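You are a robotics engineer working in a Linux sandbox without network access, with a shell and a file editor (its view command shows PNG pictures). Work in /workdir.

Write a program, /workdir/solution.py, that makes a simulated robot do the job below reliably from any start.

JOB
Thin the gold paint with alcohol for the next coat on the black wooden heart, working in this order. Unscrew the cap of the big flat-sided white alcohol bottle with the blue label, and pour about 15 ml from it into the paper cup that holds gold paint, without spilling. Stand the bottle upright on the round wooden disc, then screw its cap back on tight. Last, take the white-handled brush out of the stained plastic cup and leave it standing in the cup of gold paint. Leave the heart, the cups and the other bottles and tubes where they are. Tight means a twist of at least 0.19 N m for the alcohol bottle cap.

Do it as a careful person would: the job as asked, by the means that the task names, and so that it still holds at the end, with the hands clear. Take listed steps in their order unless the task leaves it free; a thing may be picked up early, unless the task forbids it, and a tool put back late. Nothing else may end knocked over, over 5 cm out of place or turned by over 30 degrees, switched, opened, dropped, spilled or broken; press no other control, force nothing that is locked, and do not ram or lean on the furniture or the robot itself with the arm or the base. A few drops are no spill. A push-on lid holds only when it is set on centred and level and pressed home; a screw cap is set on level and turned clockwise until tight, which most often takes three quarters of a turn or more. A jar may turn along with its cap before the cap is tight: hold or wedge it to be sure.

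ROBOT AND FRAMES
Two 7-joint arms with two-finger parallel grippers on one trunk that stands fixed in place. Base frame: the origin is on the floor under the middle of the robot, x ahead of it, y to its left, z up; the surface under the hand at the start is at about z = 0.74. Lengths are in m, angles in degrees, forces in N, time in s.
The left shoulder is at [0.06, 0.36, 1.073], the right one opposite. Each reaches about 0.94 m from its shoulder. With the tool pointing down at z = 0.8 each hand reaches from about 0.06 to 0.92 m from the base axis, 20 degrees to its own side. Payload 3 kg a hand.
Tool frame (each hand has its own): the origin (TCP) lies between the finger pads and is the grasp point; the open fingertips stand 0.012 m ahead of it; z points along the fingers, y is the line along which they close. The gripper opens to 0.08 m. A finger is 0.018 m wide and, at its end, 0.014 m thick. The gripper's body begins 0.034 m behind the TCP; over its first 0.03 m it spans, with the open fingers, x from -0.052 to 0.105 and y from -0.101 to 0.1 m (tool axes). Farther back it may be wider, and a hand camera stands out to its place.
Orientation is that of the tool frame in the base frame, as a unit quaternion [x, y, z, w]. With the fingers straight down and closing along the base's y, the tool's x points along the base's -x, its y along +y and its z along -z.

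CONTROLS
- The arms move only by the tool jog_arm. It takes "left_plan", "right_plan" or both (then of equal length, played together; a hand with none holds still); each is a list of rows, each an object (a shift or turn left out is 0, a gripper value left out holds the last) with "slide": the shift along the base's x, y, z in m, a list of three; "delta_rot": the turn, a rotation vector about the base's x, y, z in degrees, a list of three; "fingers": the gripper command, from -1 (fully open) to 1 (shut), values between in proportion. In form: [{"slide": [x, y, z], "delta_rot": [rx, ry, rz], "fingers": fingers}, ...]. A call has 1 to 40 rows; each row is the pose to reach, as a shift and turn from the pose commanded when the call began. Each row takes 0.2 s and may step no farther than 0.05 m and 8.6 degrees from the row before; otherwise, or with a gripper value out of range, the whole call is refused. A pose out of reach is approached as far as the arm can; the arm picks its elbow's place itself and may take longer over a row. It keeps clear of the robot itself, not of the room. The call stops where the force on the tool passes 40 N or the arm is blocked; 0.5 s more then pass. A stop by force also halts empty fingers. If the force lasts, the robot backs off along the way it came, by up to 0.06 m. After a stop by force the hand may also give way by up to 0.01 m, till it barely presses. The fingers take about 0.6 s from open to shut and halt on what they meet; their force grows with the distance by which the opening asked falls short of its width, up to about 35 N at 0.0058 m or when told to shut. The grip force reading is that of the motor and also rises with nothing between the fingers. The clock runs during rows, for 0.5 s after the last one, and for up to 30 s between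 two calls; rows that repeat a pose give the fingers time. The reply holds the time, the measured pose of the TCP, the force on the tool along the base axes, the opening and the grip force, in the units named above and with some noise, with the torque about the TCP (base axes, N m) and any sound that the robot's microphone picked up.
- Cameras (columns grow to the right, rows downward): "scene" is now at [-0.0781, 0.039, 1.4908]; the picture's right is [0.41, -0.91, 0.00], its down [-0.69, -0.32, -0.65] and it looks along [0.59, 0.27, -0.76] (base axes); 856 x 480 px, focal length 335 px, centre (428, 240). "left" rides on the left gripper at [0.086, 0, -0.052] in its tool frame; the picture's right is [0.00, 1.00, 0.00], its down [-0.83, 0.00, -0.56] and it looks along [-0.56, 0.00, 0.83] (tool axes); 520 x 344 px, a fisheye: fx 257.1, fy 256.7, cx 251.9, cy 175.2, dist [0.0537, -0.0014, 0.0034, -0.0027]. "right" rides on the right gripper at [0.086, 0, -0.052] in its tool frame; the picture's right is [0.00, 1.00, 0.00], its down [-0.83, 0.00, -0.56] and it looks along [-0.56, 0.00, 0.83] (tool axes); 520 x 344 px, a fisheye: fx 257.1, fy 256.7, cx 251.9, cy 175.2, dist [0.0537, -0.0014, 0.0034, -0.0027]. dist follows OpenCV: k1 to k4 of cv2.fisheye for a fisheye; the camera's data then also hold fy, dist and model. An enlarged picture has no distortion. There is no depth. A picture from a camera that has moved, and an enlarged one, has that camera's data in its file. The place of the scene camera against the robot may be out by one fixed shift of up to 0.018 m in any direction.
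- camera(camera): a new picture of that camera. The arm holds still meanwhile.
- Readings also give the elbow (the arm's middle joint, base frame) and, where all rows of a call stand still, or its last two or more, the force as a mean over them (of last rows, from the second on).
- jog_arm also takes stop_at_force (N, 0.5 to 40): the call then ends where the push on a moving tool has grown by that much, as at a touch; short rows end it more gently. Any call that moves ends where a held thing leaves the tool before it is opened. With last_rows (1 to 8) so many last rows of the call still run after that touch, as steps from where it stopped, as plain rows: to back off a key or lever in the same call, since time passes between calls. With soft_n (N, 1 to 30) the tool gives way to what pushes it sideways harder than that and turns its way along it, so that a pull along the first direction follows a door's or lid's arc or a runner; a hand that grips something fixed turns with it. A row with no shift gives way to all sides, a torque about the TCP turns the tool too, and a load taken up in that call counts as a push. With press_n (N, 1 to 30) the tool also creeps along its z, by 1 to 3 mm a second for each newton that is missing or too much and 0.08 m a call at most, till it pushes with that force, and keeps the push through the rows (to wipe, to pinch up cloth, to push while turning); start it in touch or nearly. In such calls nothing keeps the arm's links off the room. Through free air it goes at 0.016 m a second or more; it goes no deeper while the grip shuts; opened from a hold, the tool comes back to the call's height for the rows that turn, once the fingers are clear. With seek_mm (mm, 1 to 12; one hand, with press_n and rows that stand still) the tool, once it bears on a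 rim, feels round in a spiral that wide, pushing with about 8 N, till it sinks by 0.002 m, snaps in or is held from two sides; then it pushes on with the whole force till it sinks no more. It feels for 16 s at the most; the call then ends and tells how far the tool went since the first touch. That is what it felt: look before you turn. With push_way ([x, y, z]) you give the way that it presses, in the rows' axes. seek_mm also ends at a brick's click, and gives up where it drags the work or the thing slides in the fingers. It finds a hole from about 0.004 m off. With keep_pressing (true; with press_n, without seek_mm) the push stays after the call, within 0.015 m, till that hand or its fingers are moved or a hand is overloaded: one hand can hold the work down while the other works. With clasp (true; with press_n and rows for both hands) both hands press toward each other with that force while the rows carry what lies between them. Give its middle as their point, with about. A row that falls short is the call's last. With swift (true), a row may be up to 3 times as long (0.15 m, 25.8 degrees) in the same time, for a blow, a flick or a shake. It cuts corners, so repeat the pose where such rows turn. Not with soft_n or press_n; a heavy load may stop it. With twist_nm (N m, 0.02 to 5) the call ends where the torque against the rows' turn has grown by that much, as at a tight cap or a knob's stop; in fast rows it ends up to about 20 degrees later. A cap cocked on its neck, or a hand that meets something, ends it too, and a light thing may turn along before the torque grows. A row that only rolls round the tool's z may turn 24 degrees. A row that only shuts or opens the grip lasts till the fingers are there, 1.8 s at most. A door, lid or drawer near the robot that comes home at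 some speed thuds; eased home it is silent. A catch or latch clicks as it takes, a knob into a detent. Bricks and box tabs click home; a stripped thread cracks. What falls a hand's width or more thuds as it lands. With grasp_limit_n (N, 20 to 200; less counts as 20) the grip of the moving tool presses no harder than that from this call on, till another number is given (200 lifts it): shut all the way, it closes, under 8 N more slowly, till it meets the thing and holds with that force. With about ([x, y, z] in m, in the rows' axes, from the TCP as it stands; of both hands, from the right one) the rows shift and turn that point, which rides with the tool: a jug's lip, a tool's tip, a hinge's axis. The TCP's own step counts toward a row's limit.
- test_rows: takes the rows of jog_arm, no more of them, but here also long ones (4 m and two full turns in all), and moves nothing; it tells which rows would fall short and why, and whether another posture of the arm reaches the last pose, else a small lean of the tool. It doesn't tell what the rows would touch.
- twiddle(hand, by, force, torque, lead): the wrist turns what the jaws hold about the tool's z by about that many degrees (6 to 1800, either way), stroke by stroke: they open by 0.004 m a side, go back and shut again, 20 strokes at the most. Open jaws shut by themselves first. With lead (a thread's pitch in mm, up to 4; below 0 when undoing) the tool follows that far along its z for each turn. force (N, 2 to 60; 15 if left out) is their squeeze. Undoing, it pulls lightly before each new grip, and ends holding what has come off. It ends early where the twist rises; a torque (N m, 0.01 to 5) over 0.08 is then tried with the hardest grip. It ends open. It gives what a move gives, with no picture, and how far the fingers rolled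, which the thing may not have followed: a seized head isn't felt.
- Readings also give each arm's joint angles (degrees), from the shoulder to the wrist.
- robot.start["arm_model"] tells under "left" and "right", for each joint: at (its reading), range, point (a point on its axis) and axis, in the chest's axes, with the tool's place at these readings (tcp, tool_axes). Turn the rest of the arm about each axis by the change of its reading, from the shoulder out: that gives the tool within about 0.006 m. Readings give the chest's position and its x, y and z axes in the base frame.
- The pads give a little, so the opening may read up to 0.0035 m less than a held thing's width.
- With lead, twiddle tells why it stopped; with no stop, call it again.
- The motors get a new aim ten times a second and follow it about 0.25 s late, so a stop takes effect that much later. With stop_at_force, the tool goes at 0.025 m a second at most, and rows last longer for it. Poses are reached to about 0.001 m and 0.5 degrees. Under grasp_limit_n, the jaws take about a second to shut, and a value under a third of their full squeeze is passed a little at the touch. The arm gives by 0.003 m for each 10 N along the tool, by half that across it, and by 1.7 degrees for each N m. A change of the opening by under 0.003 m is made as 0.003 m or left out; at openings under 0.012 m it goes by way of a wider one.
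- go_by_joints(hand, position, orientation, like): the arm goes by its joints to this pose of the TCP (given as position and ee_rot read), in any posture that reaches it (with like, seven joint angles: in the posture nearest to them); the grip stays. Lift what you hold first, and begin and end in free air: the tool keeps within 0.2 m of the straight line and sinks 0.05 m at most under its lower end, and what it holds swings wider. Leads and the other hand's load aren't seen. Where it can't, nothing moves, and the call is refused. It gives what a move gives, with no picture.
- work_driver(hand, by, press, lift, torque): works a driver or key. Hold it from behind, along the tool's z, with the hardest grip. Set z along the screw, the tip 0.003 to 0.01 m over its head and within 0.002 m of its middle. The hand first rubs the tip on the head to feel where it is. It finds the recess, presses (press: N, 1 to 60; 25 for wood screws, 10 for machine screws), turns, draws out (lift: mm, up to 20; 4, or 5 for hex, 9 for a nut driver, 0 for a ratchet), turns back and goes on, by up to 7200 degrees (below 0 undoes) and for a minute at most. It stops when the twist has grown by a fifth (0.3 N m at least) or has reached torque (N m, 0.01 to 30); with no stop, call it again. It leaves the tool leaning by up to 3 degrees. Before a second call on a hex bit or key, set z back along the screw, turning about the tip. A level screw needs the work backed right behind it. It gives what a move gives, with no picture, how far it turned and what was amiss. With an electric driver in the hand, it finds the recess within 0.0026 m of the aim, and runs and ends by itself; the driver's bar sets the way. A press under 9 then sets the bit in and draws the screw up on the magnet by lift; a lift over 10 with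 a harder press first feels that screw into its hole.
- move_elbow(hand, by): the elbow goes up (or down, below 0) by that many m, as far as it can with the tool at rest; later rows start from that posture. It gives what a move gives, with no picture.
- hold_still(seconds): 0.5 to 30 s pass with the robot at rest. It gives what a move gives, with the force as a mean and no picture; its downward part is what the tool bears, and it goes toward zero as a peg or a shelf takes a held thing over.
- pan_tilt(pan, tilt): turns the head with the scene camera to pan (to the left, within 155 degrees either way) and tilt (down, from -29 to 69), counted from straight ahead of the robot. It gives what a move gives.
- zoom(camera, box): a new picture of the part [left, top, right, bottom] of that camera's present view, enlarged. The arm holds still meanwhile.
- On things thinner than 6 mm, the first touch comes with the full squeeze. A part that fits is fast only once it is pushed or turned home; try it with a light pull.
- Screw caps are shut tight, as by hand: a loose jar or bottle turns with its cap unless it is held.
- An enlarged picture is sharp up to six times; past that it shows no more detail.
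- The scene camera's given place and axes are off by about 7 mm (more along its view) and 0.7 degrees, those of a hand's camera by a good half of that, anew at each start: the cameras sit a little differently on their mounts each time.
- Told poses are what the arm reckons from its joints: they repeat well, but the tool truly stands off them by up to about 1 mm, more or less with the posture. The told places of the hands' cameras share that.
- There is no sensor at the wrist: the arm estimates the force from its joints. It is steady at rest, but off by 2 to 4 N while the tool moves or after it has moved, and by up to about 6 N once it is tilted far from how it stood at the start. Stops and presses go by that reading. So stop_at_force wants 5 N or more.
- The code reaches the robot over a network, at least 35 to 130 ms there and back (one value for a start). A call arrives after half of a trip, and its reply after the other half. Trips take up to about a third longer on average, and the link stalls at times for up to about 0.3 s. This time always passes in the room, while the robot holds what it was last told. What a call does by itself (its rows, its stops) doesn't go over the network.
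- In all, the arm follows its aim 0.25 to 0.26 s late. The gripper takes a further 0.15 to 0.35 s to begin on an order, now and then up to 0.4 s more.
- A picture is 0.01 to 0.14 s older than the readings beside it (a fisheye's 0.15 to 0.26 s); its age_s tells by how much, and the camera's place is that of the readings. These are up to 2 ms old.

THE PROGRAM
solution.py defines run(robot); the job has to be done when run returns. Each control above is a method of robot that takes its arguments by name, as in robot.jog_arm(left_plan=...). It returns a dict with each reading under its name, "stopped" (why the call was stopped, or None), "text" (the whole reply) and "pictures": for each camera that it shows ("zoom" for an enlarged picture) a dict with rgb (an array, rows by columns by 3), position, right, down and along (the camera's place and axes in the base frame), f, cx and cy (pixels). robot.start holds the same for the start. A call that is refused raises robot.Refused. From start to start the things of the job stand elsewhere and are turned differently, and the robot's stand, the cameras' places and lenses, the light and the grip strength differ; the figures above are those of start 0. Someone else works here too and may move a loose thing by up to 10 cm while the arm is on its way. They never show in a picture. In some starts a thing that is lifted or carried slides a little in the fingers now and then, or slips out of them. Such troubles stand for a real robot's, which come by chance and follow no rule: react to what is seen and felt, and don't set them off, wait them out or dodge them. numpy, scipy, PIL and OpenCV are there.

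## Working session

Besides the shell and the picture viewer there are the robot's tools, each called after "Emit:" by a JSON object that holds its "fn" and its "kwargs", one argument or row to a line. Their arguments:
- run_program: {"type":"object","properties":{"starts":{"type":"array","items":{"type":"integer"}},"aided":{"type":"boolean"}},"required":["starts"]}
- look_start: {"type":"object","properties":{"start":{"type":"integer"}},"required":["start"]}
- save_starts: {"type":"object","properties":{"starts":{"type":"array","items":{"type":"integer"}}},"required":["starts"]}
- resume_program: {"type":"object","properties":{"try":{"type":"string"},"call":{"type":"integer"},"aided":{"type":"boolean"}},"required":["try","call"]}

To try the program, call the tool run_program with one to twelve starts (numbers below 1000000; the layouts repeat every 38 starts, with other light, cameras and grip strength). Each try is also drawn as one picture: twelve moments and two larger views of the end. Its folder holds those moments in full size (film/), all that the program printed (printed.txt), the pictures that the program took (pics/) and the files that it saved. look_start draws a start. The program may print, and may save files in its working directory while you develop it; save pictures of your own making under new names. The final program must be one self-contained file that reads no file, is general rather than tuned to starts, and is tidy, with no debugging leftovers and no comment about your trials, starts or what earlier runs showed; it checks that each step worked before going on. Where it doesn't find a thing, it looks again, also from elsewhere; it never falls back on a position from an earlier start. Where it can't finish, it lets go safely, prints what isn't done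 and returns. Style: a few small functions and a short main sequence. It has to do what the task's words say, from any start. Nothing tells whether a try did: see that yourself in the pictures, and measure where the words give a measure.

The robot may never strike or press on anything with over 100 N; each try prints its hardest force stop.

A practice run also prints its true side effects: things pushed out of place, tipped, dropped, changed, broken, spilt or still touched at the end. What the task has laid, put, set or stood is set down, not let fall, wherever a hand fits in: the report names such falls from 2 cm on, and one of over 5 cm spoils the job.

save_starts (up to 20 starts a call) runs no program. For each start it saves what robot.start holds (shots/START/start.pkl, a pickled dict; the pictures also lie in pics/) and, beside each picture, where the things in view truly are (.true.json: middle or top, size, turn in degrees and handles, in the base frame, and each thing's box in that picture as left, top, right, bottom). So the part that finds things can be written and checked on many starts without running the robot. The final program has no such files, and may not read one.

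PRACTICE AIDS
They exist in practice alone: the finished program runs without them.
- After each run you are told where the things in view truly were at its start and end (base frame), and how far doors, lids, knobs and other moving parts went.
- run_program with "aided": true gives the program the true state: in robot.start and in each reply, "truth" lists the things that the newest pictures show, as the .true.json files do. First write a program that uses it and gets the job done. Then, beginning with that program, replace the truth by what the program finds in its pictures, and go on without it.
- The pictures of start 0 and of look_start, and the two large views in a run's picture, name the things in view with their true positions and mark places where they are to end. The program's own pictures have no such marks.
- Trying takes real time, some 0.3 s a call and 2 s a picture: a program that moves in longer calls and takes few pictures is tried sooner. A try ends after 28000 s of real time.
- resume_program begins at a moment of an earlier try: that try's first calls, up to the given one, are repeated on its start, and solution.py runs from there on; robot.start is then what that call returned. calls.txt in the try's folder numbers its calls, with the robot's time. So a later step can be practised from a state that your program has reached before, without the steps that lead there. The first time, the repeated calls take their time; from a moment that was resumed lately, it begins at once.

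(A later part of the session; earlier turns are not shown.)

```bash
cd /workdir; cat src/29_calibrate.py src/30_room.py src/35_survey.py src/40_handling.py
```

```text
# ---------------------------------------------------------------- calibration of the hand cameras

def pad_sighting(views):
    """Where the TCP is told to be and where the finger pads show it, both from the camera."""
    view = copy.copy(views[0])
    view.rgb = np.percentile([v.rgb for v in views], 75, axis=0)
    view.soft = blur(view.colour, 0.7)
    view.depth = np.full_like(view.depth, FAR)
    points, normals = Pads(view.tool).outline(view)
    shifts = np.array(list(itertools.product(np.arange(-0.015, 0.016, 0.0015), repeat=3)))
    pixels = view.project(apply(view.tool, points + shifts[:, None]))
    dark, bright = (cv2.remap(np.log(view.grey + 20), (pixels + k * normals).astype(np.float32), None, cv2.INTER_LINEAR)
                    for k in (-3, 3))
    pads = Pads(view.tool @ pose(shifts[(bright - dark).sum(1).argmax()]))
    pads.fit([view], 0.002)
    return apply(np.linalg.inv(view.pose), np.array([view.tool[:3, 3], pads.place]))


def matched_rays(views):
    """For pairs of views, the bearings of the features that show in both."""
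    sift, found, pairs = cv2.SIFT_create(contrastThreshold=0.02), [], []
    for view in views:
        large, mask = (cv2.resize(a.astype(np.uint8), None, fx=2, fy=2) for a in (view.grey, view.clear))
        keys, looks = sift.detectAndCompute(large, mask)
        if len(keys) > 8:
            found.append((view, view.bearings(cv2.KeyPoint_convert(keys) / 2 - 0.375), looks))
    for (a, rays_a, looks_a), (b, rays_b, looks_b) in itertools.combinations(found, 2):
        if 0.1 < np.linalg.norm(a.eye - b.eye) < 0.5:
            i = np.array([(m.queryIdx, m.trainIdx) for m, n in cv2.BFMatcher().knnMatch(looks_a, looks_b, 2)
                          if m.distance < 0.75 * n.distance], int).reshape(-1, 2)
            pairs.append((a, b, rays_a[i[:, 0]], rays_b[i[:, 1]]))
    return pairs


def calibrate(views, arms):
    """Find how the cameras truly sit: their place from the pads, their turn from matched features."""
    sightings = [pad_sighting([view for view in views if view.arm is arm]) for arm in arms]
    pairs = matched_rays(views)

    def misses(x):
        for arm, (told, seen), spin in zip(arms, sightings, x.reshape(-1, 3)):
            arm.mount = pose(told) @ turn(*spin) @ pose(-seen)
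        out = []
        for a, b, rays_a, rays_b in pairs:
            p, q, base = rays_a @ a.pose[:3, :3].T, rays_b @ b.pose[:3, :3].T, b.eye - a.eye
            m, n = np.cross(base, p), np.cross(base, q)
            out.append(np.degrees((m * q).sum(1) / np.sqrt((m * m + n * n).sum(1))))
        return np.concatenate(out)

    x = np.zeros(3 * len(arms))
    for gate in (1.5, 0.5, 0.25):
        near = np.abs(misses(x)) < gate
        x = optimize.least_squares(lambda x: np.append(misses(x)[near], x / 10), x, loss='cauchy', f_scale=gate / 5).x
    misses(x)


# ---------------------------------------------------------------- the map of the room

def level_grid(centre, reach, height, step=0.002):
    a = np.arange(-reach, reach + step / 2, step)
    return np.stack(np.broadcast_arrays(centre[0] + a[:, None], centre[1] + a, height), -1)


def stereo(views, step=0.002):
    """Points on the edges that three nearby views show, found by sweeping a level plane."""
    eye, flats = views[0].eye, []
    grid = level_grid(eye, 0.62, TABLE, step)
    for view in views:
        flat = np.log(view.sample(view.colour, grid) + 12).mean(2)
        clear = cv2.erode(view.sample(view.clear, grid), np.ones((11, 11)))
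        flats.append((blur(flat, 0.8) - blur(flat, 3), clear))
    first, seen = flats[0]
    energy, gains = blur(first * first, 2.2), np.arange(0.3, 2.5, 0.025)
    match = np.zeros((len(gains), *first.shape), np.float32)
    for (k, gain), (view, images) in itertools.product(enumerate(gains), zip(views[1:], flats[1:])):
        base = view.eye - eye
        scale = (view.eye[2] - TABLE) / (eye[2] - TABLE + base[2] * gain)
        x, y = base[:2] * (1 - scale * gain) / step + (1 - scale) * (len(grid) - 1) / 2
        other, clear = (cv2.warpAffine(image, np.array([[scale, 0, y], [0, scale, x]]), first.shape,
                                       flags=cv2.INTER_LINEAR | cv2.WARP_INVERSE_MAP) for image in images)
        match[k] += clear * blur(first * other, 2.2) / np.sqrt(energy * blur(other * other, 2.2) + 1e-12) / 2
    best = (match == match.max(0)).argmax(0).clip(1, len(gains) - 2)[None]
    a, b, c = (np.take_along_axis(match, best + k, 0)[0] for k in (-1, 0, 1))
    for k in range(-4, 5):
        np.put_along_axis(match, (best + k).clip(0, len(gains) - 1), -1, 0)
    gain = gains[best[0]] + 0.025 * ((c - a) / np.maximum(4 * b - 2 * a - 2 * c, 1e-6)).clip(-1, 1)
    good = (b > 0.85) & (1 - match.max(0) > 2.5 * (1 - b)) & (seen > 0.99)
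    good &= (energy > 0.004 ** 2) & (first ** 2 > 0.5 * energy)
    return eye + (grid - eye)[good] / gain[good][:, None]


def sights(stations, points):
    """How many of the stations have each point (n, m, 3) in all their views."""
    return sum(np.min([view.sample(view.clear, points) for view in views], 0) for views in stations)


def agreed(stations):
    """The stereo points that another station found as well, or that no other one could see."""
    clouds, kept = [stereo(views) for views in stations], []
    for i, cloud in enumerate(clouds):
        others = spatial.cKDTree(np.vstack(clouds[:i] + clouds[i + 1:]))
        shared = np.isfinite(others.query(cloud, [4], distance_upper_bound=0.012)[0][:, 0])
        rest = stations[:i] + stations[i + 1:]
        alone = np.concatenate([sights(rest, part[None])[0] for part in np.array_split(cloud, 9)]) < 0.5
        kept.append(cloud[shared | alone])
    return np.vstack(kept)


class Room:
    """Distance to what stands on and round the table: a height map, and shapes for the things of the job."""

    STEP = 0.006
    CELLS = level_grid([0.6, 0], 0.96, TABLE, STEP)
    UNSEEN = 1.0

    def __init__(self):
        self.things = []
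        self.paper = np.zeros(self.CELLS.shape[:2], bool)
        self.set_height(np.full(self.paper.shape, self.UNSEEN))

    def index(self, points):
        return (points - self.CELLS[0, 0])[..., :3] / self.STEP

    def set_height(self, height):
        """Take this height map. Bare walls don't show in it, so the arms keep to the robot's width or near the job."""
        self.height = height
        levels = np.arange(TABLE, 1.15, self.STEP, dtype=np.float32)
        across = self.STEP * np.array([cv2.distanceTransform(np.uint8(height <= max(level, TABLE + 0.014)), cv2.DIST_L2, 0) for level in levels])
        self.field = np.dstack([np.hypot(across[:k + 1], level - levels[:k + 1, None, None]).min(0) for k, level in enumerate(levels)])
        self.sides = {side: np.clip(max((sign * thing.place[1] + 0.7 for thing in self.things), default=0), 0.62, 0.85)
                      for side, sign in (('left', 1), ('right', -1))}

    def distance(self, points, skip=()):
        gap = ndimage.map_coordinates(self.field, np.moveaxis(self.index(points), -1, 0), order=1, mode='nearest')
        gap = np.minimum(gap, np.minimum(self.sides['left'] - points[..., 1], self.sides['right'] + points[..., 1]))
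        for thing in self.things:
            if thing not in skip:
                gap = np.minimum(gap, thing.distance(points))
        return gap

    def survey(self, stations):
        """Map what the stations show."""
        self.points = agreed(stations)
        seen = sum(views[0].sample(views[0].clear, self.CELLS) for views in stations)
        self.white = sum(views[0].sample(views[0].clear * views[0].papery(), self.CELLS) for views in stations)
        self.paper = (self.white > 0.6 * seen) & (seen > 1.5)
        self.known = (sights(stations, self.CELLS + 0.18 * UP) > 0.5) | ndimage.maximum_filter(self.paper, 21)
        self.erase(*self.things)

    def erase(self, *things):
        """Leave these things out of the height map, for their own shapes stand for them."""
        for thing in things:
            height = self.points[:, 2] - TABLE
            beneath = thing.distance(self.points - np.outer(height, UP))
            own = (beneath < np.where(height < 0.035, 0.02, 0.003)) | (thing.distance(self.points) < np.where(height > 0.09, 0.035, 0.012))
            self.points = self.points[~own]
            self.white[thing.distance(self.CELLS) < 0.02] = 1
        i, j = self.index(self.points).round().astype(int).clip(0, len(self.paper) - 1).T[:2]
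        top = np.zeros(self.paper.shape)
        np.maximum.at(top, (i, j), np.maximum(self.points[:, 2], TABLE))
        top[(self.white > 0.5) & (top == 0)] = TABLE
        nearest = ndimage.distance_transform_edt(top == 0, return_distances=False, return_indices=True)
        height = np.where(top > 0, top, ndimage.maximum_filter(top, 5)[tuple(nearest)])
        self.set_height(np.where(self.known, height, np.maximum(height, self.UNSEEN)))

    def spots(self, radius, arms, skip=(), count=90):
        """Some places on the bare table, near enough to these arms, with this much room round them."""
        places = self.CELLS[ndimage.distance_transform_edt(self.paper) * self.STEP > min(radius, 0.05)]
        for arm in arms:
            places = places[np.linalg.norm(places - arm.points[0], axis=1) < 0.94]
        return RNG.permutation(places[self.distance(places + 0.02 * UP, skip) > radius])[:count]


# ---------------------------------------------------------------- finding the things

def station(arm):
    """Three pictures from places a little apart."""
    home, views = arm.pose, [arm.picture()]
    for shift in ([-0.05, 0, 0], [0, 0.05 * arm.sign * np.sign(0.36 - arm.sign * home[1, 3]), 0]):
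        arm.move(pose(shift) @ home, speed=0.25)
        views.append(arm.picture())
    return views


def tour(arm, count=9):
    """Stations that between them show all that this arm reaches, each part several times."""
    cells = level_grid([0.64, arm.sign * 0.3], 0.44, TABLE + 0.17, 0.04).reshape(-1, 3)
    cells = cells[np.linalg.norm(cells - arm.points[0], axis=1) < 1.08]
    eyes = np.array([(x, arm.sign * y, 1.24) for x in (0.28, 0.46, 0.64, 0.8) for y in (0.1, 0.32, 0.54)])
    leans = np.vstack([np.zeros(3), ring(0.2, count=6)]) - 0.5 * UP
    tools = aimed(np.repeat(eyes, len(leans), 0), (eyes[:, None] + leans).reshape(-1, 3), range(0, 360, 45))
    scores, postures = arm.postures(tools[:, None], need=0.02, seeds=4)
    probe = arm.picture()
    shown = probe.sample(cv2.erode(probe.clear, np.ones((41, 41))), apply(probe.tool @ np.linalg.inv(tools), cells))
    shown *= np.linalg.norm(cells - (tools @ CAMERA)[:, None, :3, 3], axis=2) < 0.5
    wanted, stations = np.ones(len(cells)), []
    for _ in range(count):
        gain = shown @ wanted
        i = arm.travel(0.15 * scores + gain / gain[np.isfinite(scores)].max(), postures)
        stations.append(station(arm))
        wanted *= 1 - 0.7 * shown[i]
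        scores[np.abs(tools - tools[i]).max((1, 2)) < 0.4] -= 2
    return stations


def circles(views, radius, height, centre, reach, step=0.002):
    """Where level circles of this radius show at this height: places, strengths and the colours within."""
    grid = level_grid(centre, reach, height, step)
    total, oblique = np.zeros((*grid.shape[:2], 6), np.float32), 1.45 if len(views) > 2 else 3
    for view in views:
        weight = cv2.erode(view.sample(view.clear, grid), np.ones((5, 5)))
        weight *= (np.linalg.norm(grid - view.eye, axis=2) < oblique * (view.eye[2] - height)) / (view.eye[2] - height)
        flat = view.shades(grid)
        gx, gy = (cv2.Sobel(np.log(flat + 0.1), cv2.CV_32F, *d, scale=1 / 8) for d in ((0, 1), (1, 0)))
        power = (gx * gx + gy * gy).sum(2) + 0.015 ** 2
        slopes = [(gx * gx - gy * gy).sum(2) / power, (2 * gx * gy).sum(2) / power]
        total += weight[..., None] * np.dstack([np.ones_like(power), *slopes, flat])
    x, y, _ = np.moveaxis(level_grid([0, 0], round(radius / step + 3) * step, 0, step), 2, 0)
    rim, angle = np.exp(-0.5 * ((np.hypot(x, y) - radius) / step * 1.5) ** 2), 2 * np.arctan2(y, x)
    seen, a, b = (cv2.filter2D(total[..., i], -1, k * rim / rim.sum())
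                  for i, k in enumerate((1, np.cos(angle), np.sin(angle))))
    strength = (a + b) / (np.maximum(seen, 0) + 3)
    within = cv2.filter2D(total, -1, 1.0 * (np.hypot(x, y) < 0.7 * radius))
    peaks = (strength == ndimage.maximum_filter(strength, 9)) & (strength > 0.15)
    order = np.argsort(-strength[peaks])
    return grid[peaks][order], strength[peaks][order], (within[peaks][:, 3:] / (within[peaks][:, :1] + 1e-6) + 1e-6)[order]


def find(thing, views, centre, reach):
    """Place the thing where these views show it, within reach of centre; tells whether they do."""
    radius, height = thing.circle
    height, close = height + thing.floor, reach < 0.02
    spots = [(place, strength) for place, strength, colour in zip(*circles(views, radius, height, centre, reach + radius))
             if (close or thing.coloured(*colour)) and np.linalg.norm((place - centre)[:2]) < reach]
    results = []
    for place, strength in spots[:8]:
        if strength > 0.6 * spots[0][1]:
            shown = [view for view in views if view.sample(view.clear, place[None, None]) > 0.5]
            near = sorted(shown or views, key=lambda view: np.linalg.norm(view.eye - place))[:8]
            trial = copy.deepcopy(thing)
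            share = trial.examine(near, place - UP * thing.circle[1])
            results.append((share * strength, share, near, place))
    _, share, near, place = max(results, key=lambda result: result[0], default=(0, 0, None, None))
    return share > (0.2 if close else 0.35) and thing.examine(near, place - UP * thing.circle[1]) > 0


def survey(arms, things):
    """Look the table over with both hand cameras; find the things and map the rest."""
    stations, missing = [], things
    for _ in range(2):
        fresh = []
        for arm in arms:
            arm.other.park()
            fresh += tour(arm)
        stations += fresh
        calibrate([views[0] for views in fresh], arms)
        views = [view for views in fresh for view in views[:2]]
        missing = [thing for thing in missing if not find(thing, views, np.array([0.62, 0, 0]), 0.64)]
        if not missing:
            return arms[0].room.survey(stations)
    raise Trouble(f'the {missing[0].name} is nowhere to be seen')


# ---------------------------------------------------------------- looking, picking up and putting down

def search(thing, arm, views):
    """Find a thing that is not where it was: in the views at hand, else from above and ever farther round."""
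    centre = thing.top
    arms = [each for each in (arm, arm.other) if each.held is None] or [arm]
    for reach, slopes, reaches in ((0.13, (65, 85), (0.3, 0.4)), (0.2, (50, 65, 80), (0.36, 0.46)), (0.45, (55, 75), (0.5,))):
        find(thing, views, centre, reach)
        arm, (scores, ways) = max(((arm, arm.vantages(centre, slopes=slopes, reaches=reaches)) for arm in arms),
                                  key=lambda choice: choice[1][0].max())
        views = []
        for _ in range(3):
            if np.isfinite(scores).any():
                arm.travel(scores, ways)
                views.append(arm.picture())
                eyes = (arm.forward(ways[:, 0])[0] @ CAMERA)[:, :3, 3]
                scores[np.linalg.norm(eyes - views[-1].eye, axis=1) < 0.12] = -np.inf
        if views and find(thing, views, centre, reach):
            arm.room.erase(thing)
            return arm.park()
    raise Trouble(f'the {thing.name} is nowhere to be seen')


def unmoved(thing, arm):
    """Look whether the thing is still about where it was; either way, its pose is brought up to date."""
    before, views = thing.pose, arm.look(thing)
    if find(thing, views, thing.place, 0.012) and np.linalg.norm(difference(before, thing.pose)[1]) < 12:
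        return True
    search(thing, arm, views)
    return False


def watchable(scores, vantages_for, count=3):
    """Weigh the best few ways by how well the other hand can watch them; tells their merits and that hand's vantages."""
    merits, vantages = np.full(len(scores), -np.inf), {}
    for i in ranked(scores, 60):
        if np.isfinite(merits).sum() < count:
            vantages[i] = vantages_for(i)
            merits[i] = scores[i] + 0.3 * vantages[i][0].max()
    return merits, vantages


def approach(arm, thing, paths, watched=False, merits=0, **how):
    """Go to the start of the best of these tool paths (in the thing's frame); tells which.

    From there the thing is seen to be in place, by this hand or, if watched, by the other one."""
    for _ in range(4):
        arm.other.park()
        scores, ways = arm.postures(thing.pose @ paths, **{'skip': [thing], **how})
        scores += merits
        if watched:
            scores, vantages = watchable(scores, lambda i: arm.other.vantages(thing.top, partner=arm.bulk(ways[i])))
        i = arm.travel(scores, ways)
        if watched:
            arm.other.travel(*vantages[i])
        if unmoved(thing, arm.other if watched else arm):
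            return i
    raise Trouble(f'the {thing.name} does not stay in its place')


def from_above(tools, heights=(0.06, 0)):
    """Paths that pass straight over each of these tool poses at these heights."""
    return np.stack([raised(tools, height) for height in heights], 1)


def standing(places, step=20):
    """Upright poses at these places, in all headings."""
    return np.array([pose(place) @ turn(z=yaw) for place in np.atleast_2d(places) for yaw in range(0, 360, step)])


def best_carrier(arms, thing, grips, paths, places, merits, opening):
    """The arm that best takes the thing along one of the paths and on to one of the places, and each grip's worth for that."""
    choices = []
    for arm in arms:
        scores = arm.postures(thing.pose @ paths, 0.007, 20, skip=[thing], opening=opening)[0]
        onward = np.full(len(grips), -np.inf)
        for i in ranked(scores, 30):
            ends = arm.postures(from_above(places @ grips[i]), 0.012, 6, skip=[thing], opening=opening)[0]
            onward[i] = np.minimum(ends, merits).max()
        choices.append(((scores + onward).max(), arm, onward))
    return max(choices, key=lambda choice: choice[0])[1:]


def grasp(arm, thing, width):
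    """Shut the jaws on the thing."""
    if abs(arm.grip(0) - width + 0.0008) > 0.003:
        raise Trouble(f'the fingers miss the {thing.name}')
    arm.hold(thing)


def lift(arm, height):
    """Lift what the hand holds, gently at first."""
    start = arm.pose
    if arm.move(raised(start, 0.015), speed=0.02) or arm.move(raised(start, height), speed=0.08):
        raise Trouble(f'the {arm.side} hand is stopped as it lifts')


def slid(arm, *views):
    """See with its own camera, and in these views, how the held thing now sits in the hand; tells how far it has moved."""
    thing, before, views = arm.held, arm.held.pose, [arm.picture(), *views]
    starts = [raised(arm.pose @ turn(y=pivot) @ arm.grasp, -depth) for pivot in range(-15, 16, 3) for depth in np.arange(0, 0.064, 0.004)]
    fits = []
    for start in [before, *thing.likeliest(starts, views)[:5]]:
        thing.pose = start
        fits.append((thing.fit(views, 0.003, arm.pose) + 0.03 * (start is before), thing.pose))
    after = max(fits, key=lambda fit: fit[0])[1]
    shift = np.linalg.norm(apply(after - before, np.outer([0, thing.circle[1]], UP)), axis=1).max()
    thing.pose = after if shift > 0.004 else before
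    arm.hold(thing)
    return shift if shift > 0.004 else 0.0


def set_down(arm, place, opening):
    """From above, lower what the hand holds to this pose, and let go once it bears on something."""
    thing, tool = arm.held, place @ np.linalg.inv(arm.grasp)
    arm.move(raised(tool, 0.06), raised(tool, 0.04), speed=0.06)
    if not arm.lower(0.055):
        raise Trouble(f'the {thing.name} finds nothing to stand on')
    arm.release(opening)
    thing.pose, thing.floor = place, place[2, 3]


def put_away(arm, places, opening, merits=0):
    """Carry what the hand holds to the best of these poses, set it down and draw back."""
    scores, ways = arm.postures(from_above(places @ np.linalg.inv(arm.grasp)), seeds=12, opening=opening)
    set_down(arm, places[arm.travel(scores + merits, ways)], opening)
    withdraw(arm)


def withdraw(arm):
    """Draw the open hand back and up from what it held, and park it."""
    arm.move(raised(arm.pose @ pose(UP * -0.04), 0.03), speed=0.06)
    arm.park()
```

```bash
cd /workdir; cat src/50_open.py src/55_carry.py src/60_pour.py
```

```text
# ---------------------------------------------------------------- the bottle and its cap

CAP_SEAT = pose(UP * 0.154)       # the tight cap, in the bottle's frame
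# The tool that holds the bottle by its flat sides, likewise: below the cap, or steeper for a long reach.
LOW_HOLD = pose([-0.024, 0, 0.084]) @ slant(30, False)
STEEP_HOLD = pose([-0.024, 0, 0.103]) @ slant(45, False)
FLIPS = np.array([np.eye(4), turn(z=180)])
PITCHES = (90, 70, 55, 47)        # how steeply a hand may come at the cap
CAP_WIDTH, CAP_GAP, BODY_WIDTH = 0.029, 0.042, 0.051
LEAD, THREAD = 0.003 / 360, 520   # the cap's rise for a degree, and the degrees that take it off


def cap_grips(pitches, step=15):
    """Tool poses in the cap's frame that put the pads on its sides, the fingertips above its lower edge."""
    return np.array([turn(z=bearing) @ pose(UP * np.interp(pitch, [45, 90], [0.0122, 0.0095])) @ slant(pitch) @ pose(UP * -0.004)
                     for pitch in pitches for bearing in range(0, 360, step)])


def hold_path(hold):
    """Before the bottle, on it, and lifting it."""
    return np.array([pose([-0.06, 0, 0.035]) @ hold, hold, raised(hold, 0.08)])


def arcs(arm, bottle, place, grips, spans, **how):
    """Paths that come to the cap and turn clockwise with it (bottle's frame), their scores and their postures."""
    turns = np.array([[CAP_SEAT @ turn(z=-angle) @ grip for angle in np.linspace(0, span, 5)] for span in spans for grip in grips])
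    paths = np.concatenate([turns[:, :1] @ pose(UP * -0.07), raised(turns[:, :1], 0.03), turns, raised(turns[:, -1:], 0.04)], 1)
    scores, ways = arm.postures(place @ paths, skip=[bottle], opening=CAP_GAP, load=NO_LOAD, **how)
    return paths, scores + np.repeat(spans, len(grips)) / 300 + 0.2 * (-paths[:, 0, 2, 2]), ways


def teamwork(holder, bottle, places, pitches=PITCHES, need=0.012, seeds=6):
    """For the bottle in each pose, how well this arm steadies it while the other turns its cap, and in what postures."""
    bare = {'opening': OPEN, 'load': NO_LOAD}
    scores, ways = holder.postures(places[:, None] @ hold_path(LOW_HOLD), need, seeds, skip=[bottle], partner=holder.other.rest, **bare)
    merits = np.full(len(places), -np.inf)
    for i in ranked(scores + RNG.uniform(0, 1, len(scores)), 80):
        turning = arcs(holder.other, bottle, places[i], cap_grips(pitches, 30), [40], need=need, seeds=seeds,
                       partner=holder.bulk(ways[i, :2], **bare))[1]
        merits[i] = min(scores[i], turning.max())
    return merits, ways


def fetch(arms, bottle, places, merits):
    """Carry the bottle by its cap to the best of these poses that a hand can give it."""
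    grips = CAP_SEAT @ cap_grips((90, 65, 50, 38))
    paths = from_above(grips, (0.06, 0, 0.06, 0.13, 0.2))
    places, merits = (places[:, None] @ FLIPS).reshape(-1, 4, 4), np.repeat(merits, 2)
    arm, onward = best_carrier(arms, bottle, grips, paths, places, merits, 0.05)
    arm.grip(0.05)
    i = approach(arm, bottle, paths, merits=onward, need=0.007, seeds=30)
    arm.move(*bottle.pose @ paths[i, :2], speed=0.06)
    grasp(arm, bottle, CAP_WIDTH)
    lift(arm, 0.2)
    put_away(arm, places, 0.05, merits)


def best_team(holders, bottle, pitches=PITCHES, need=0.007):
    """For the bottle where it stands: the best arm to steady it, the bottle's pose for that and the postures; or None."""
    places = np.tile(bottle.pose @ FLIPS, (5, 1, 1))
    plans = [teamwork(holder, bottle, places, pitches, need, 12) for holder in holders]
    merits = np.array([plan[0] for plan in plans])
    k, i = np.unravel_index(merits.argmax(), merits.shape)
    return (holders[k], places[i], plans[k][1][i]) if np.isfinite(merits[k, i]) else None


def over_cap(arm, bottle, pitches, **how):
    """Bring the hand before the bottle's top, see that the bottle is there, and tell the arc to turn the cap through."""
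    paths, *choices = arcs(arm, bottle, bottle.pose, cap_grips(pitches), (40, 80, 120), need=0.005, seeds=30, **how)
    arc = paths[arm.travel(*choices)]
    if not unmoved(bottle, arm):
        raise Trouble('the bottle has been moved')
    return arc


def steady(holder, place, way, bottle, pitches=PITCHES):
    """Grip the standing bottle's body, with the other hand ready over its top; tells that hand's arc."""
    bottle.pose = place
    holder.other.park()
    holder.grip(OPEN)
    holder.travel(np.zeros(1), way[None])
    arc = over_cap(holder.other, bottle, pitches, partner=holder.bulk(way[:2]))
    holder.move(*bottle.pose @ hold_path(LOW_HOLD)[:2], speed=0.06)
    grasp(holder, bottle, BODY_WIDTH)
    bottle.fit(holder.other.look(bottle), 0.004)
    holder.hold(bottle)
    return arc


def press(arm, force):
    """Bear down on what the hand grips with this force; tells the options that keep that up in a move."""
    options = {'press_n': force, 'push_way': [0, 0, -1]}
    arm.move(*[arm.pose] * 8, **options)
    return options


def twist(arm, bottle, angle, pressed, **options):
    """Grip the cap and turn it along its thread; pressed down, a bottle that no hand steadies does not turn with it."""
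    if abs(arm.grip(0) - CAP_WIDTH) > 0.004:
        raise Trouble('the fingers miss the cap')
    turns = [pose(bottle.place + UP * LEAD * a) @ turn(z=a) @ pose(-bottle.place) @ arm.pose for a in np.linspace(0, angle, 5)[1:]]
    arm.move(*turns, **options, **(press(arm, 30) if pressed else {}))
    if pressed:
        press(arm, 4)


def comes_off(arm, bottle, cap):
    """Pull lightly at the gripped cap; tells whether it comes away, and without the bottle."""
    seat, stand = arm.pose, bottle.pose
    cap.pose = raised(stand @ CAP_SEAT, LEAD * THREAD)
    arm.hold(cap)
    free = not arm.move(raised(seat, 0.02), speed=0.01, stop_at_force=9)
    if free and arm.other.held is not bottle:
        bottle.capped = False
        free = bottle.likeliest([stand, raised(stand, 0.02)], [arm.picture()])[0] is stand
    bottle.pose, bottle.capped = stand, not free
    if not free:
        arm.move(seat, speed=0.02)
    return free


def unscrew(arm, bottle, cap, arc):
    """Turn the cap stroke by stroke, till it comes off."""
    span = -difference(arc[2], arc[-2])[1][2]
    arm.grip(CAP_GAP)
    arm.move(*bottle.pose @ arc[:2], speed=0.06)
    for turned in np.arange(0, 2 * THREAD, span):
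        arm.move(*raised(bottle.pose, LEAD * min(turned, THREAD)) @ arc[2:-1], speed=0.05, spin=40)
        twist(arm, bottle, span, arm.other.held is not bottle, spin=30)
        if turned + span > THREAD + 30 and comes_off(arm, bottle, cap):
            return lift(arm, 0.03)
        arm.release(CAP_GAP)
    raise Trouble('the cap does not come off')


def cappers(arms, bottle, place):
    """The arms, each with a pitch, that can turn the cap of a bottle in this pose."""
    return [(arm, pitch) for pitch in PITCHES for arm in arms
            if arcs(arm, bottle, place, cap_grips([pitch]), [40], need=0.007, seeds=30, partner=arm.other.rest)[1].max() > -np.inf]


def picking(arm, pitch, cap, spots):
    """Whether this arm can pick the cap up from each of these spots."""
    paths = from_above((standing(spots, 360)[:, None] @ cap_grips([pitch], 15 if pitch < 60 else 30)).reshape(-1, 4, 4))
    scores = arm.postures(paths, 0.008, 4 + 30 // len(spots), skip=[cap], opening=0.05, load=NO_LOAD, partner=arm.other.rest)[0]
    return np.isfinite(scores).reshape(len(spots), -1).any(1)


def lay_down(arm, cap, users):
    """Put the cap on the table, clear of other things, where most of the users (arm and pitch) can pick it up.

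    Failing that, it goes where the other arm can take it over."""
    room = arm.room
    spots = np.vstack([room.spots(0.045, [arm], count=70), room.spots(0.045, [arm, arm.other], count=30)])
    served = sum(picking(*user, cap, spots) for user in users) / max(len(users), 1)
    merits = 4 * (served > 0) + served + np.minimum(room.distance(spots + 0.003 * UP), 0.15) / 0.3
    if not any(user is arm for user, _ in users):
        merits += 2 * picking(arm.other, PITCHES[1], cap, spots)
    put_away(arm, standing(spots, 30), 0.05, np.repeat(merits, 12))
    room.things.append(cap)


def open_bottle(arms, bottle, cap, cup, disc):
    """Bring the bottle to where both hands can work on it, and take its cap off."""
    for fetched in range(4):
        if not bottle.capped:
            return None
        team = best_team(arms, bottle, need=0.007 if fetched else 0.015)
        if team:
            holder = team[0]
            unscrew(holder.other, bottle, cap, steady(*team, bottle))
            holder.release(OPEN)
            withdraw(holder)
            return lay_down(holder.other, cap, cappers(arms, bottle, raised(disc.pose, 0.006)))
        pourer, hold = choose_pourer(arms, bottle, cup, disc)
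        places = standing(pourer.room.spots(0.06, arms, [bottle]))
        merits = np.max([teamwork(arm, bottle, places)[0] for arm in arms], 0) + 0.3 * (reach(pourer, hold, bottle, places) > 0.5)
        merits = np.maximum(merits, RNG.uniform(-2, -1, len(merits)))
        chosen = np.append(ranked(merits, 24), ranked(-merits, 16))
        fetch(arms, bottle, places[chosen], merits[chosen])
    raise Trouble('the bottle does not get to a place where it can be opened')


# ---------------------------------------------------------------- carrying the open bottle

def reach(arm, hold, bottle, places):
    """How well this arm takes the bottle in this hold, from either end, were it standing in each of these poses."""
    paths = (places[:, None] @ FLIPS).reshape(-1, 1, 4, 4) @ hold_path(hold)
    scores = arm.postures(paths, 0.011, skip=[bottle], opening=OPEN, load=NO_LOAD, partner=arm.other.rest)[0]
    return scores.reshape(-1, 2).max(1)


def check_hold(arm, *views):
    """See that the fingers still have the bottle well below its shoulder; tells how far it has slid."""
    shift = slid(arm, *views)
    x, _, z = np.linalg.inv(arm.grasp)[:3, 3]
    if z > 0.114 or x < -0.031:
        raise Trouble('the bottle is sliding out of the fingers')
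    return shift


def take(arm, hold, bottle):
    """Grip the standing bottle's body and lift it, while the other hand watches."""
    arm.grip(OPEN)
    i = approach(arm, bottle, FLIPS[:, None] @ hold_path(hold), watched=True, need=0.006, seeds=60)
    bottle.pose = bottle.pose @ FLIPS[i]
    arm.move(*bottle.pose @ hold_path(hold)[:2], speed=0.06)
    grasp(arm, bottle, BODY_WIDTH)
    lift(arm, 0.08)
    check_hold(arm, *arm.other.look(bottle))
    arm.other.park()


def take_up(pourer, hold, bottle):
    """Get the bottle into the pourer's hand; where that can't reach it, it is first stood elsewhere."""
    if not np.isfinite(reach(pourer, hold, bottle, bottle.pose[None])[0]):
        options = list(itertools.product((pourer, pourer.other), (LOW_HOLD, STEEP_HOLD)))
        places = standing(pourer.room.spots(0.06, [pourer, pourer.other], [bottle], 40))
        merits = reach(pourer, hold, bottle, places)
        carrier, grip = max(options, key=lambda option: min(reach(*option, bottle, bottle.pose[None])[0],
                                                            np.minimum(merits, reach(*option, bottle, places)).max()))
        take(carrier, grip, bottle)
        put_away(carrier, places, OPEN, merits)
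    take(pourer, hold, bottle)
    return pourer


def stand_on_disc(arms, bottle, cup, disc):
    """Stand the bottle on the disc, turned so that both hands can work on it if they can at all."""
    arm = next((arm for arm in arms if arm.held is bottle), None) or take_up(*choose_pourer(arms, bottle, cup, disc), bottle)
    places = standing(UP * 0.006, 15)
    team = np.max([teamwork(holder, bottle, disc.pose @ places)[0] for holder in arms], 0)
    merits = np.maximum(np.maximum(team, np.roll(team, len(team) // 2)), -1)
    i = approach(arm, disc, from_above(places @ np.linalg.inv(arm.grasp), (0.09, 0)), True, merits, opening=OPEN, seeds=40)
    slid(arm, *arm.other.look(bottle))
    set_down(arm, disc.pose @ places[i], OPEN)
    withdraw(arm)
    unmoved(bottle, arm.other)
    if not disc.bears(bottle):
        raise Trouble('the bottle is not on the disc')


# ---------------------------------------------------------------- pouring

DOSE, PORTION = 15.0, 5.5         # ml to pour, in all and at the most at a time
TILTS = np.arange(0, 101, 10)
FIRST_TILT, PAUSE = 65, 8         # the tilt from which it may run, and how far the bottle tips back between portions


def spout(bearing, height):
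    """Where the lip has to be, from the middle of the cup's mouth, to pour toward this bearing from this height."""
    throw, angle = 0.036 * np.sqrt(height), np.radians(bearing)
    return np.stack(np.broadcast_arrays(-throw * np.cos(angle), -throw * np.sin(angle), height), -1)


def tipped(tilt, bearing, edge):
    """The bottle as it tips toward bearing over this edge of its mouth, in the frame of the spot that it pours from."""
    back = np.interp(tilt, [0, 30], [0.075, 0])
    return turn(z=bearing) @ pose([-back, 0, 0]) @ turn(y=tilt) @ pose([-0.011, 0, -0.166]) @ turn(z=edge)


def tippings(arm, grasp, bottle, cup):
    """Ways to tip the bottle over the cup, each as low as the room allows.

    Tells their bearings, edges and the lip's heights, then their scores and postures."""
    sides = np.array(list(itertools.product(range(0, 360, 10), (0, -35, 35, -60, 60))))
    tools = pose(cup.top) @ np.array([[tipped(tilt, *side) for tilt in TILTS] for side in sides]) @ np.linalg.inv(grasp)
    load = bottle.carried(grasp)
    balls = np.vstack([HAND + [0, 0, 0, 0.004], load])
    centres, heights = apply(tools, balls[:, :3]), np.full(tools.shape[:2], 0.03)
    low = np.ones(heights.shape, bool)
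    for _ in range(60):
        points = centres[low] + spout(sides[:, :1], heights)[low][:, None]
        low[low] = (np.minimum(arm.room.distance(points, [bottle]), points[..., 2] - TABLE) - balls[:, 3]).min(1) < 0.007
        heights += 0.004 * low
    heights = np.maximum.accumulate(heights[:, ::-1], 1)[:, ::-1]
    tools[..., :3, 3] += spout(sides[:, :1], heights)
    scores, ways = arm.postures(tools, 0.006, opening=BODY_WIDTH, load=load, skip=[bottle], partner=arm.other.rest)
    return np.column_stack([sides, heights]), scores - 30 * heights[:, 6:].mean(1) - np.abs(sides[:, 1]) / 200, ways


def watched_tippings(arm, grasp, bottle, cup):
    """Such plans and their postures, their merits if the other hand is to look into the cup meanwhile, and its vantages."""
    plans, scores, ways = tippings(arm, grasp, bottle, cup)

    def vantages_for(i):
        partner = arm.bulk(ways[i], opening=BODY_WIDTH, load=bottle.carried(grasp))
        return arm.other.vantages(cup.top, plans[i, 0] + np.array([-95, -75, -55, -35, 35, 55, 75, 95]), (52, 60), partner=partner)
    return plans, ways, *watchable(scores, vantages_for, 5)


def choose_pourer(arms, bottle, cup, disc):
    """The arm and the hold that do best at pouring and at standing the bottle on the disc."""
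    def merit(option):
        onward = reach(*option, bottle, standing(disc.top, 30)).max() + 0.5 * np.isfinite(reach(*option, bottle, bottle.pose[None])[0])
        return onward + (watched_tippings(option[0], np.linalg.inv(option[1]), bottle, cup)[2].max() if onward > -np.inf else 0)
    return max(itertools.product(arms, (LOW_HOLD, STEEP_HOLD)), key=merit)


def over_cup(arm, bottle, cup):
    """Bring the bottle before the cup and the other hand to where it looks into it; tells the way to tip it."""
    for _ in range(4):
        arm.other.park()
        plans, ways, merits, vantages = watched_tippings(arm, arm.grasp, bottle, cup)
        i = arm.travel(merits, ways)
        arm.other.travel(*vantages[i])
        if unmoved(cup, arm.other) and check_hold(arm, *arm.other.look(bottle)) < 0.008:
            return plans[i]
    raise Trouble('the cup or the bottle does not stay in its place')


def tip(arm, cup, plan, *tilts, spin=20):
    """Tip the held bottle over the cup through these tilts."""
    bottles = [pose(cup.top + spout(plan[0], np.interp(tilt, TILTS, plan[2:]))) @ tipped(tilt, *plan[:2]) for tilt in tilts]
    if arm.move(*bottles @ np.linalg.inv(arm.grasp), spin=spin):
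        raise Trouble('the bottle is stopped as it tips')


class Flow:
    """Many guesses at the tilt at which the bottle overflows, and at how much has run out of it."""

    def __init__(self, poured, count=6000):
        self.onset = RNG.uniform(FIRST_TILT, TILTS[-1], count)
        self.poured = RNG.normal(poured, self.noise(poured) * (poured > 0), count).clip(0)

    @staticmethod
    def noise(poured):
        """How far off a reading may be; a surface that has been poured on is less even."""
        return np.minimum(0.5 + 0.3 * poured, 1.7)

    def portion(self, tilt):
        """What runs out over a weir as small as the mouth during one brief tip."""
        return 1.1 * np.maximum(tilt - self.onset - self.poured / 11, 0) ** 1.5

    def missing(self):
        return DOSE - np.median(self.poured)

    def next_tilt(self):
        """The largest tilt that neither passes the dose nor risks a gush."""
        tilts = np.arange(FIRST_TILT - 5, TILTS[-1], 0.1)
        portions = self.portion(tilts[:, None])
        return tilts[(portions.mean(1) < self.missing()) & (np.percentile(portions, 99, axis=1) < PORTION)].max()

    def doubt(self, degrees):
        self.onset = RNG.normal(self.onset, degrees)

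    def update(self, tilt, measured):
        """Keep the guesses that agree with what is measured after a tip to this tilt."""
        poured = self.poured + self.portion(tilt) * RNG.lognormal(0, 0.2, len(self.onset))
        weights = (1 + ((measured - poured) / self.noise(poured)) ** 2 / 4) ** -2.5 / self.noise(poured)
        kept = RNG.choice(len(poured), len(poured), p=weights / weights.sum())
        self.onset, self.poured = self.onset[kept], poured[kept]
        self.doubt(0.15)


def dose(arm, bottle, cup, plan):
    """Tip the bottle briefly, ever a little farther, and measure the cup at rest after each time."""
    view = arm.other.picture()
    content = cup.content(view)
    cup.paint = cup.paint or content
    flow = Flow(max(content - cup.paint, 0))
    tip(arm, cup, plan, *TILTS[TILTS < FIRST_TILT - PAUSE], FIRST_TILT - PAUSE)
    for _ in range(40):
        if flow.missing() < 1:
            return
        shift = check_hold(arm, view.enlarged(bottle.pose[:3] @ [0, 0, 0.11, 1], 0.08))
        if shift > 0.015:
            raise Trouble('the bottle has slid too far to go on pouring')
        flow.doubt(200 * shift)
        tilt = flow.next_tilt()
        tip(arm, cup, plan, *[tilt] * 4, tilt - PAUSE, spin=12)
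        arm.call('hold_still', seconds=5)
        flow.update(tilt, cup.content(view) - cup.paint)
    raise Trouble('too little runs out of the bottle')


def pour(arms, bottle, cup, disc):
    """Pour the dose into the cup, and bring the bottle upright again."""
    arm = take_up(*choose_pourer(arms, bottle, cup, disc), bottle)
    plan = over_cup(arm, bottle, cup)
    try:
        dose(arm, bottle, cup, plan)
    finally:
        tip(arm, cup, plan, *TILTS[np.cos(np.radians(TILTS)) > bottle.pose[2, 2] - 0.01][::-1])
```

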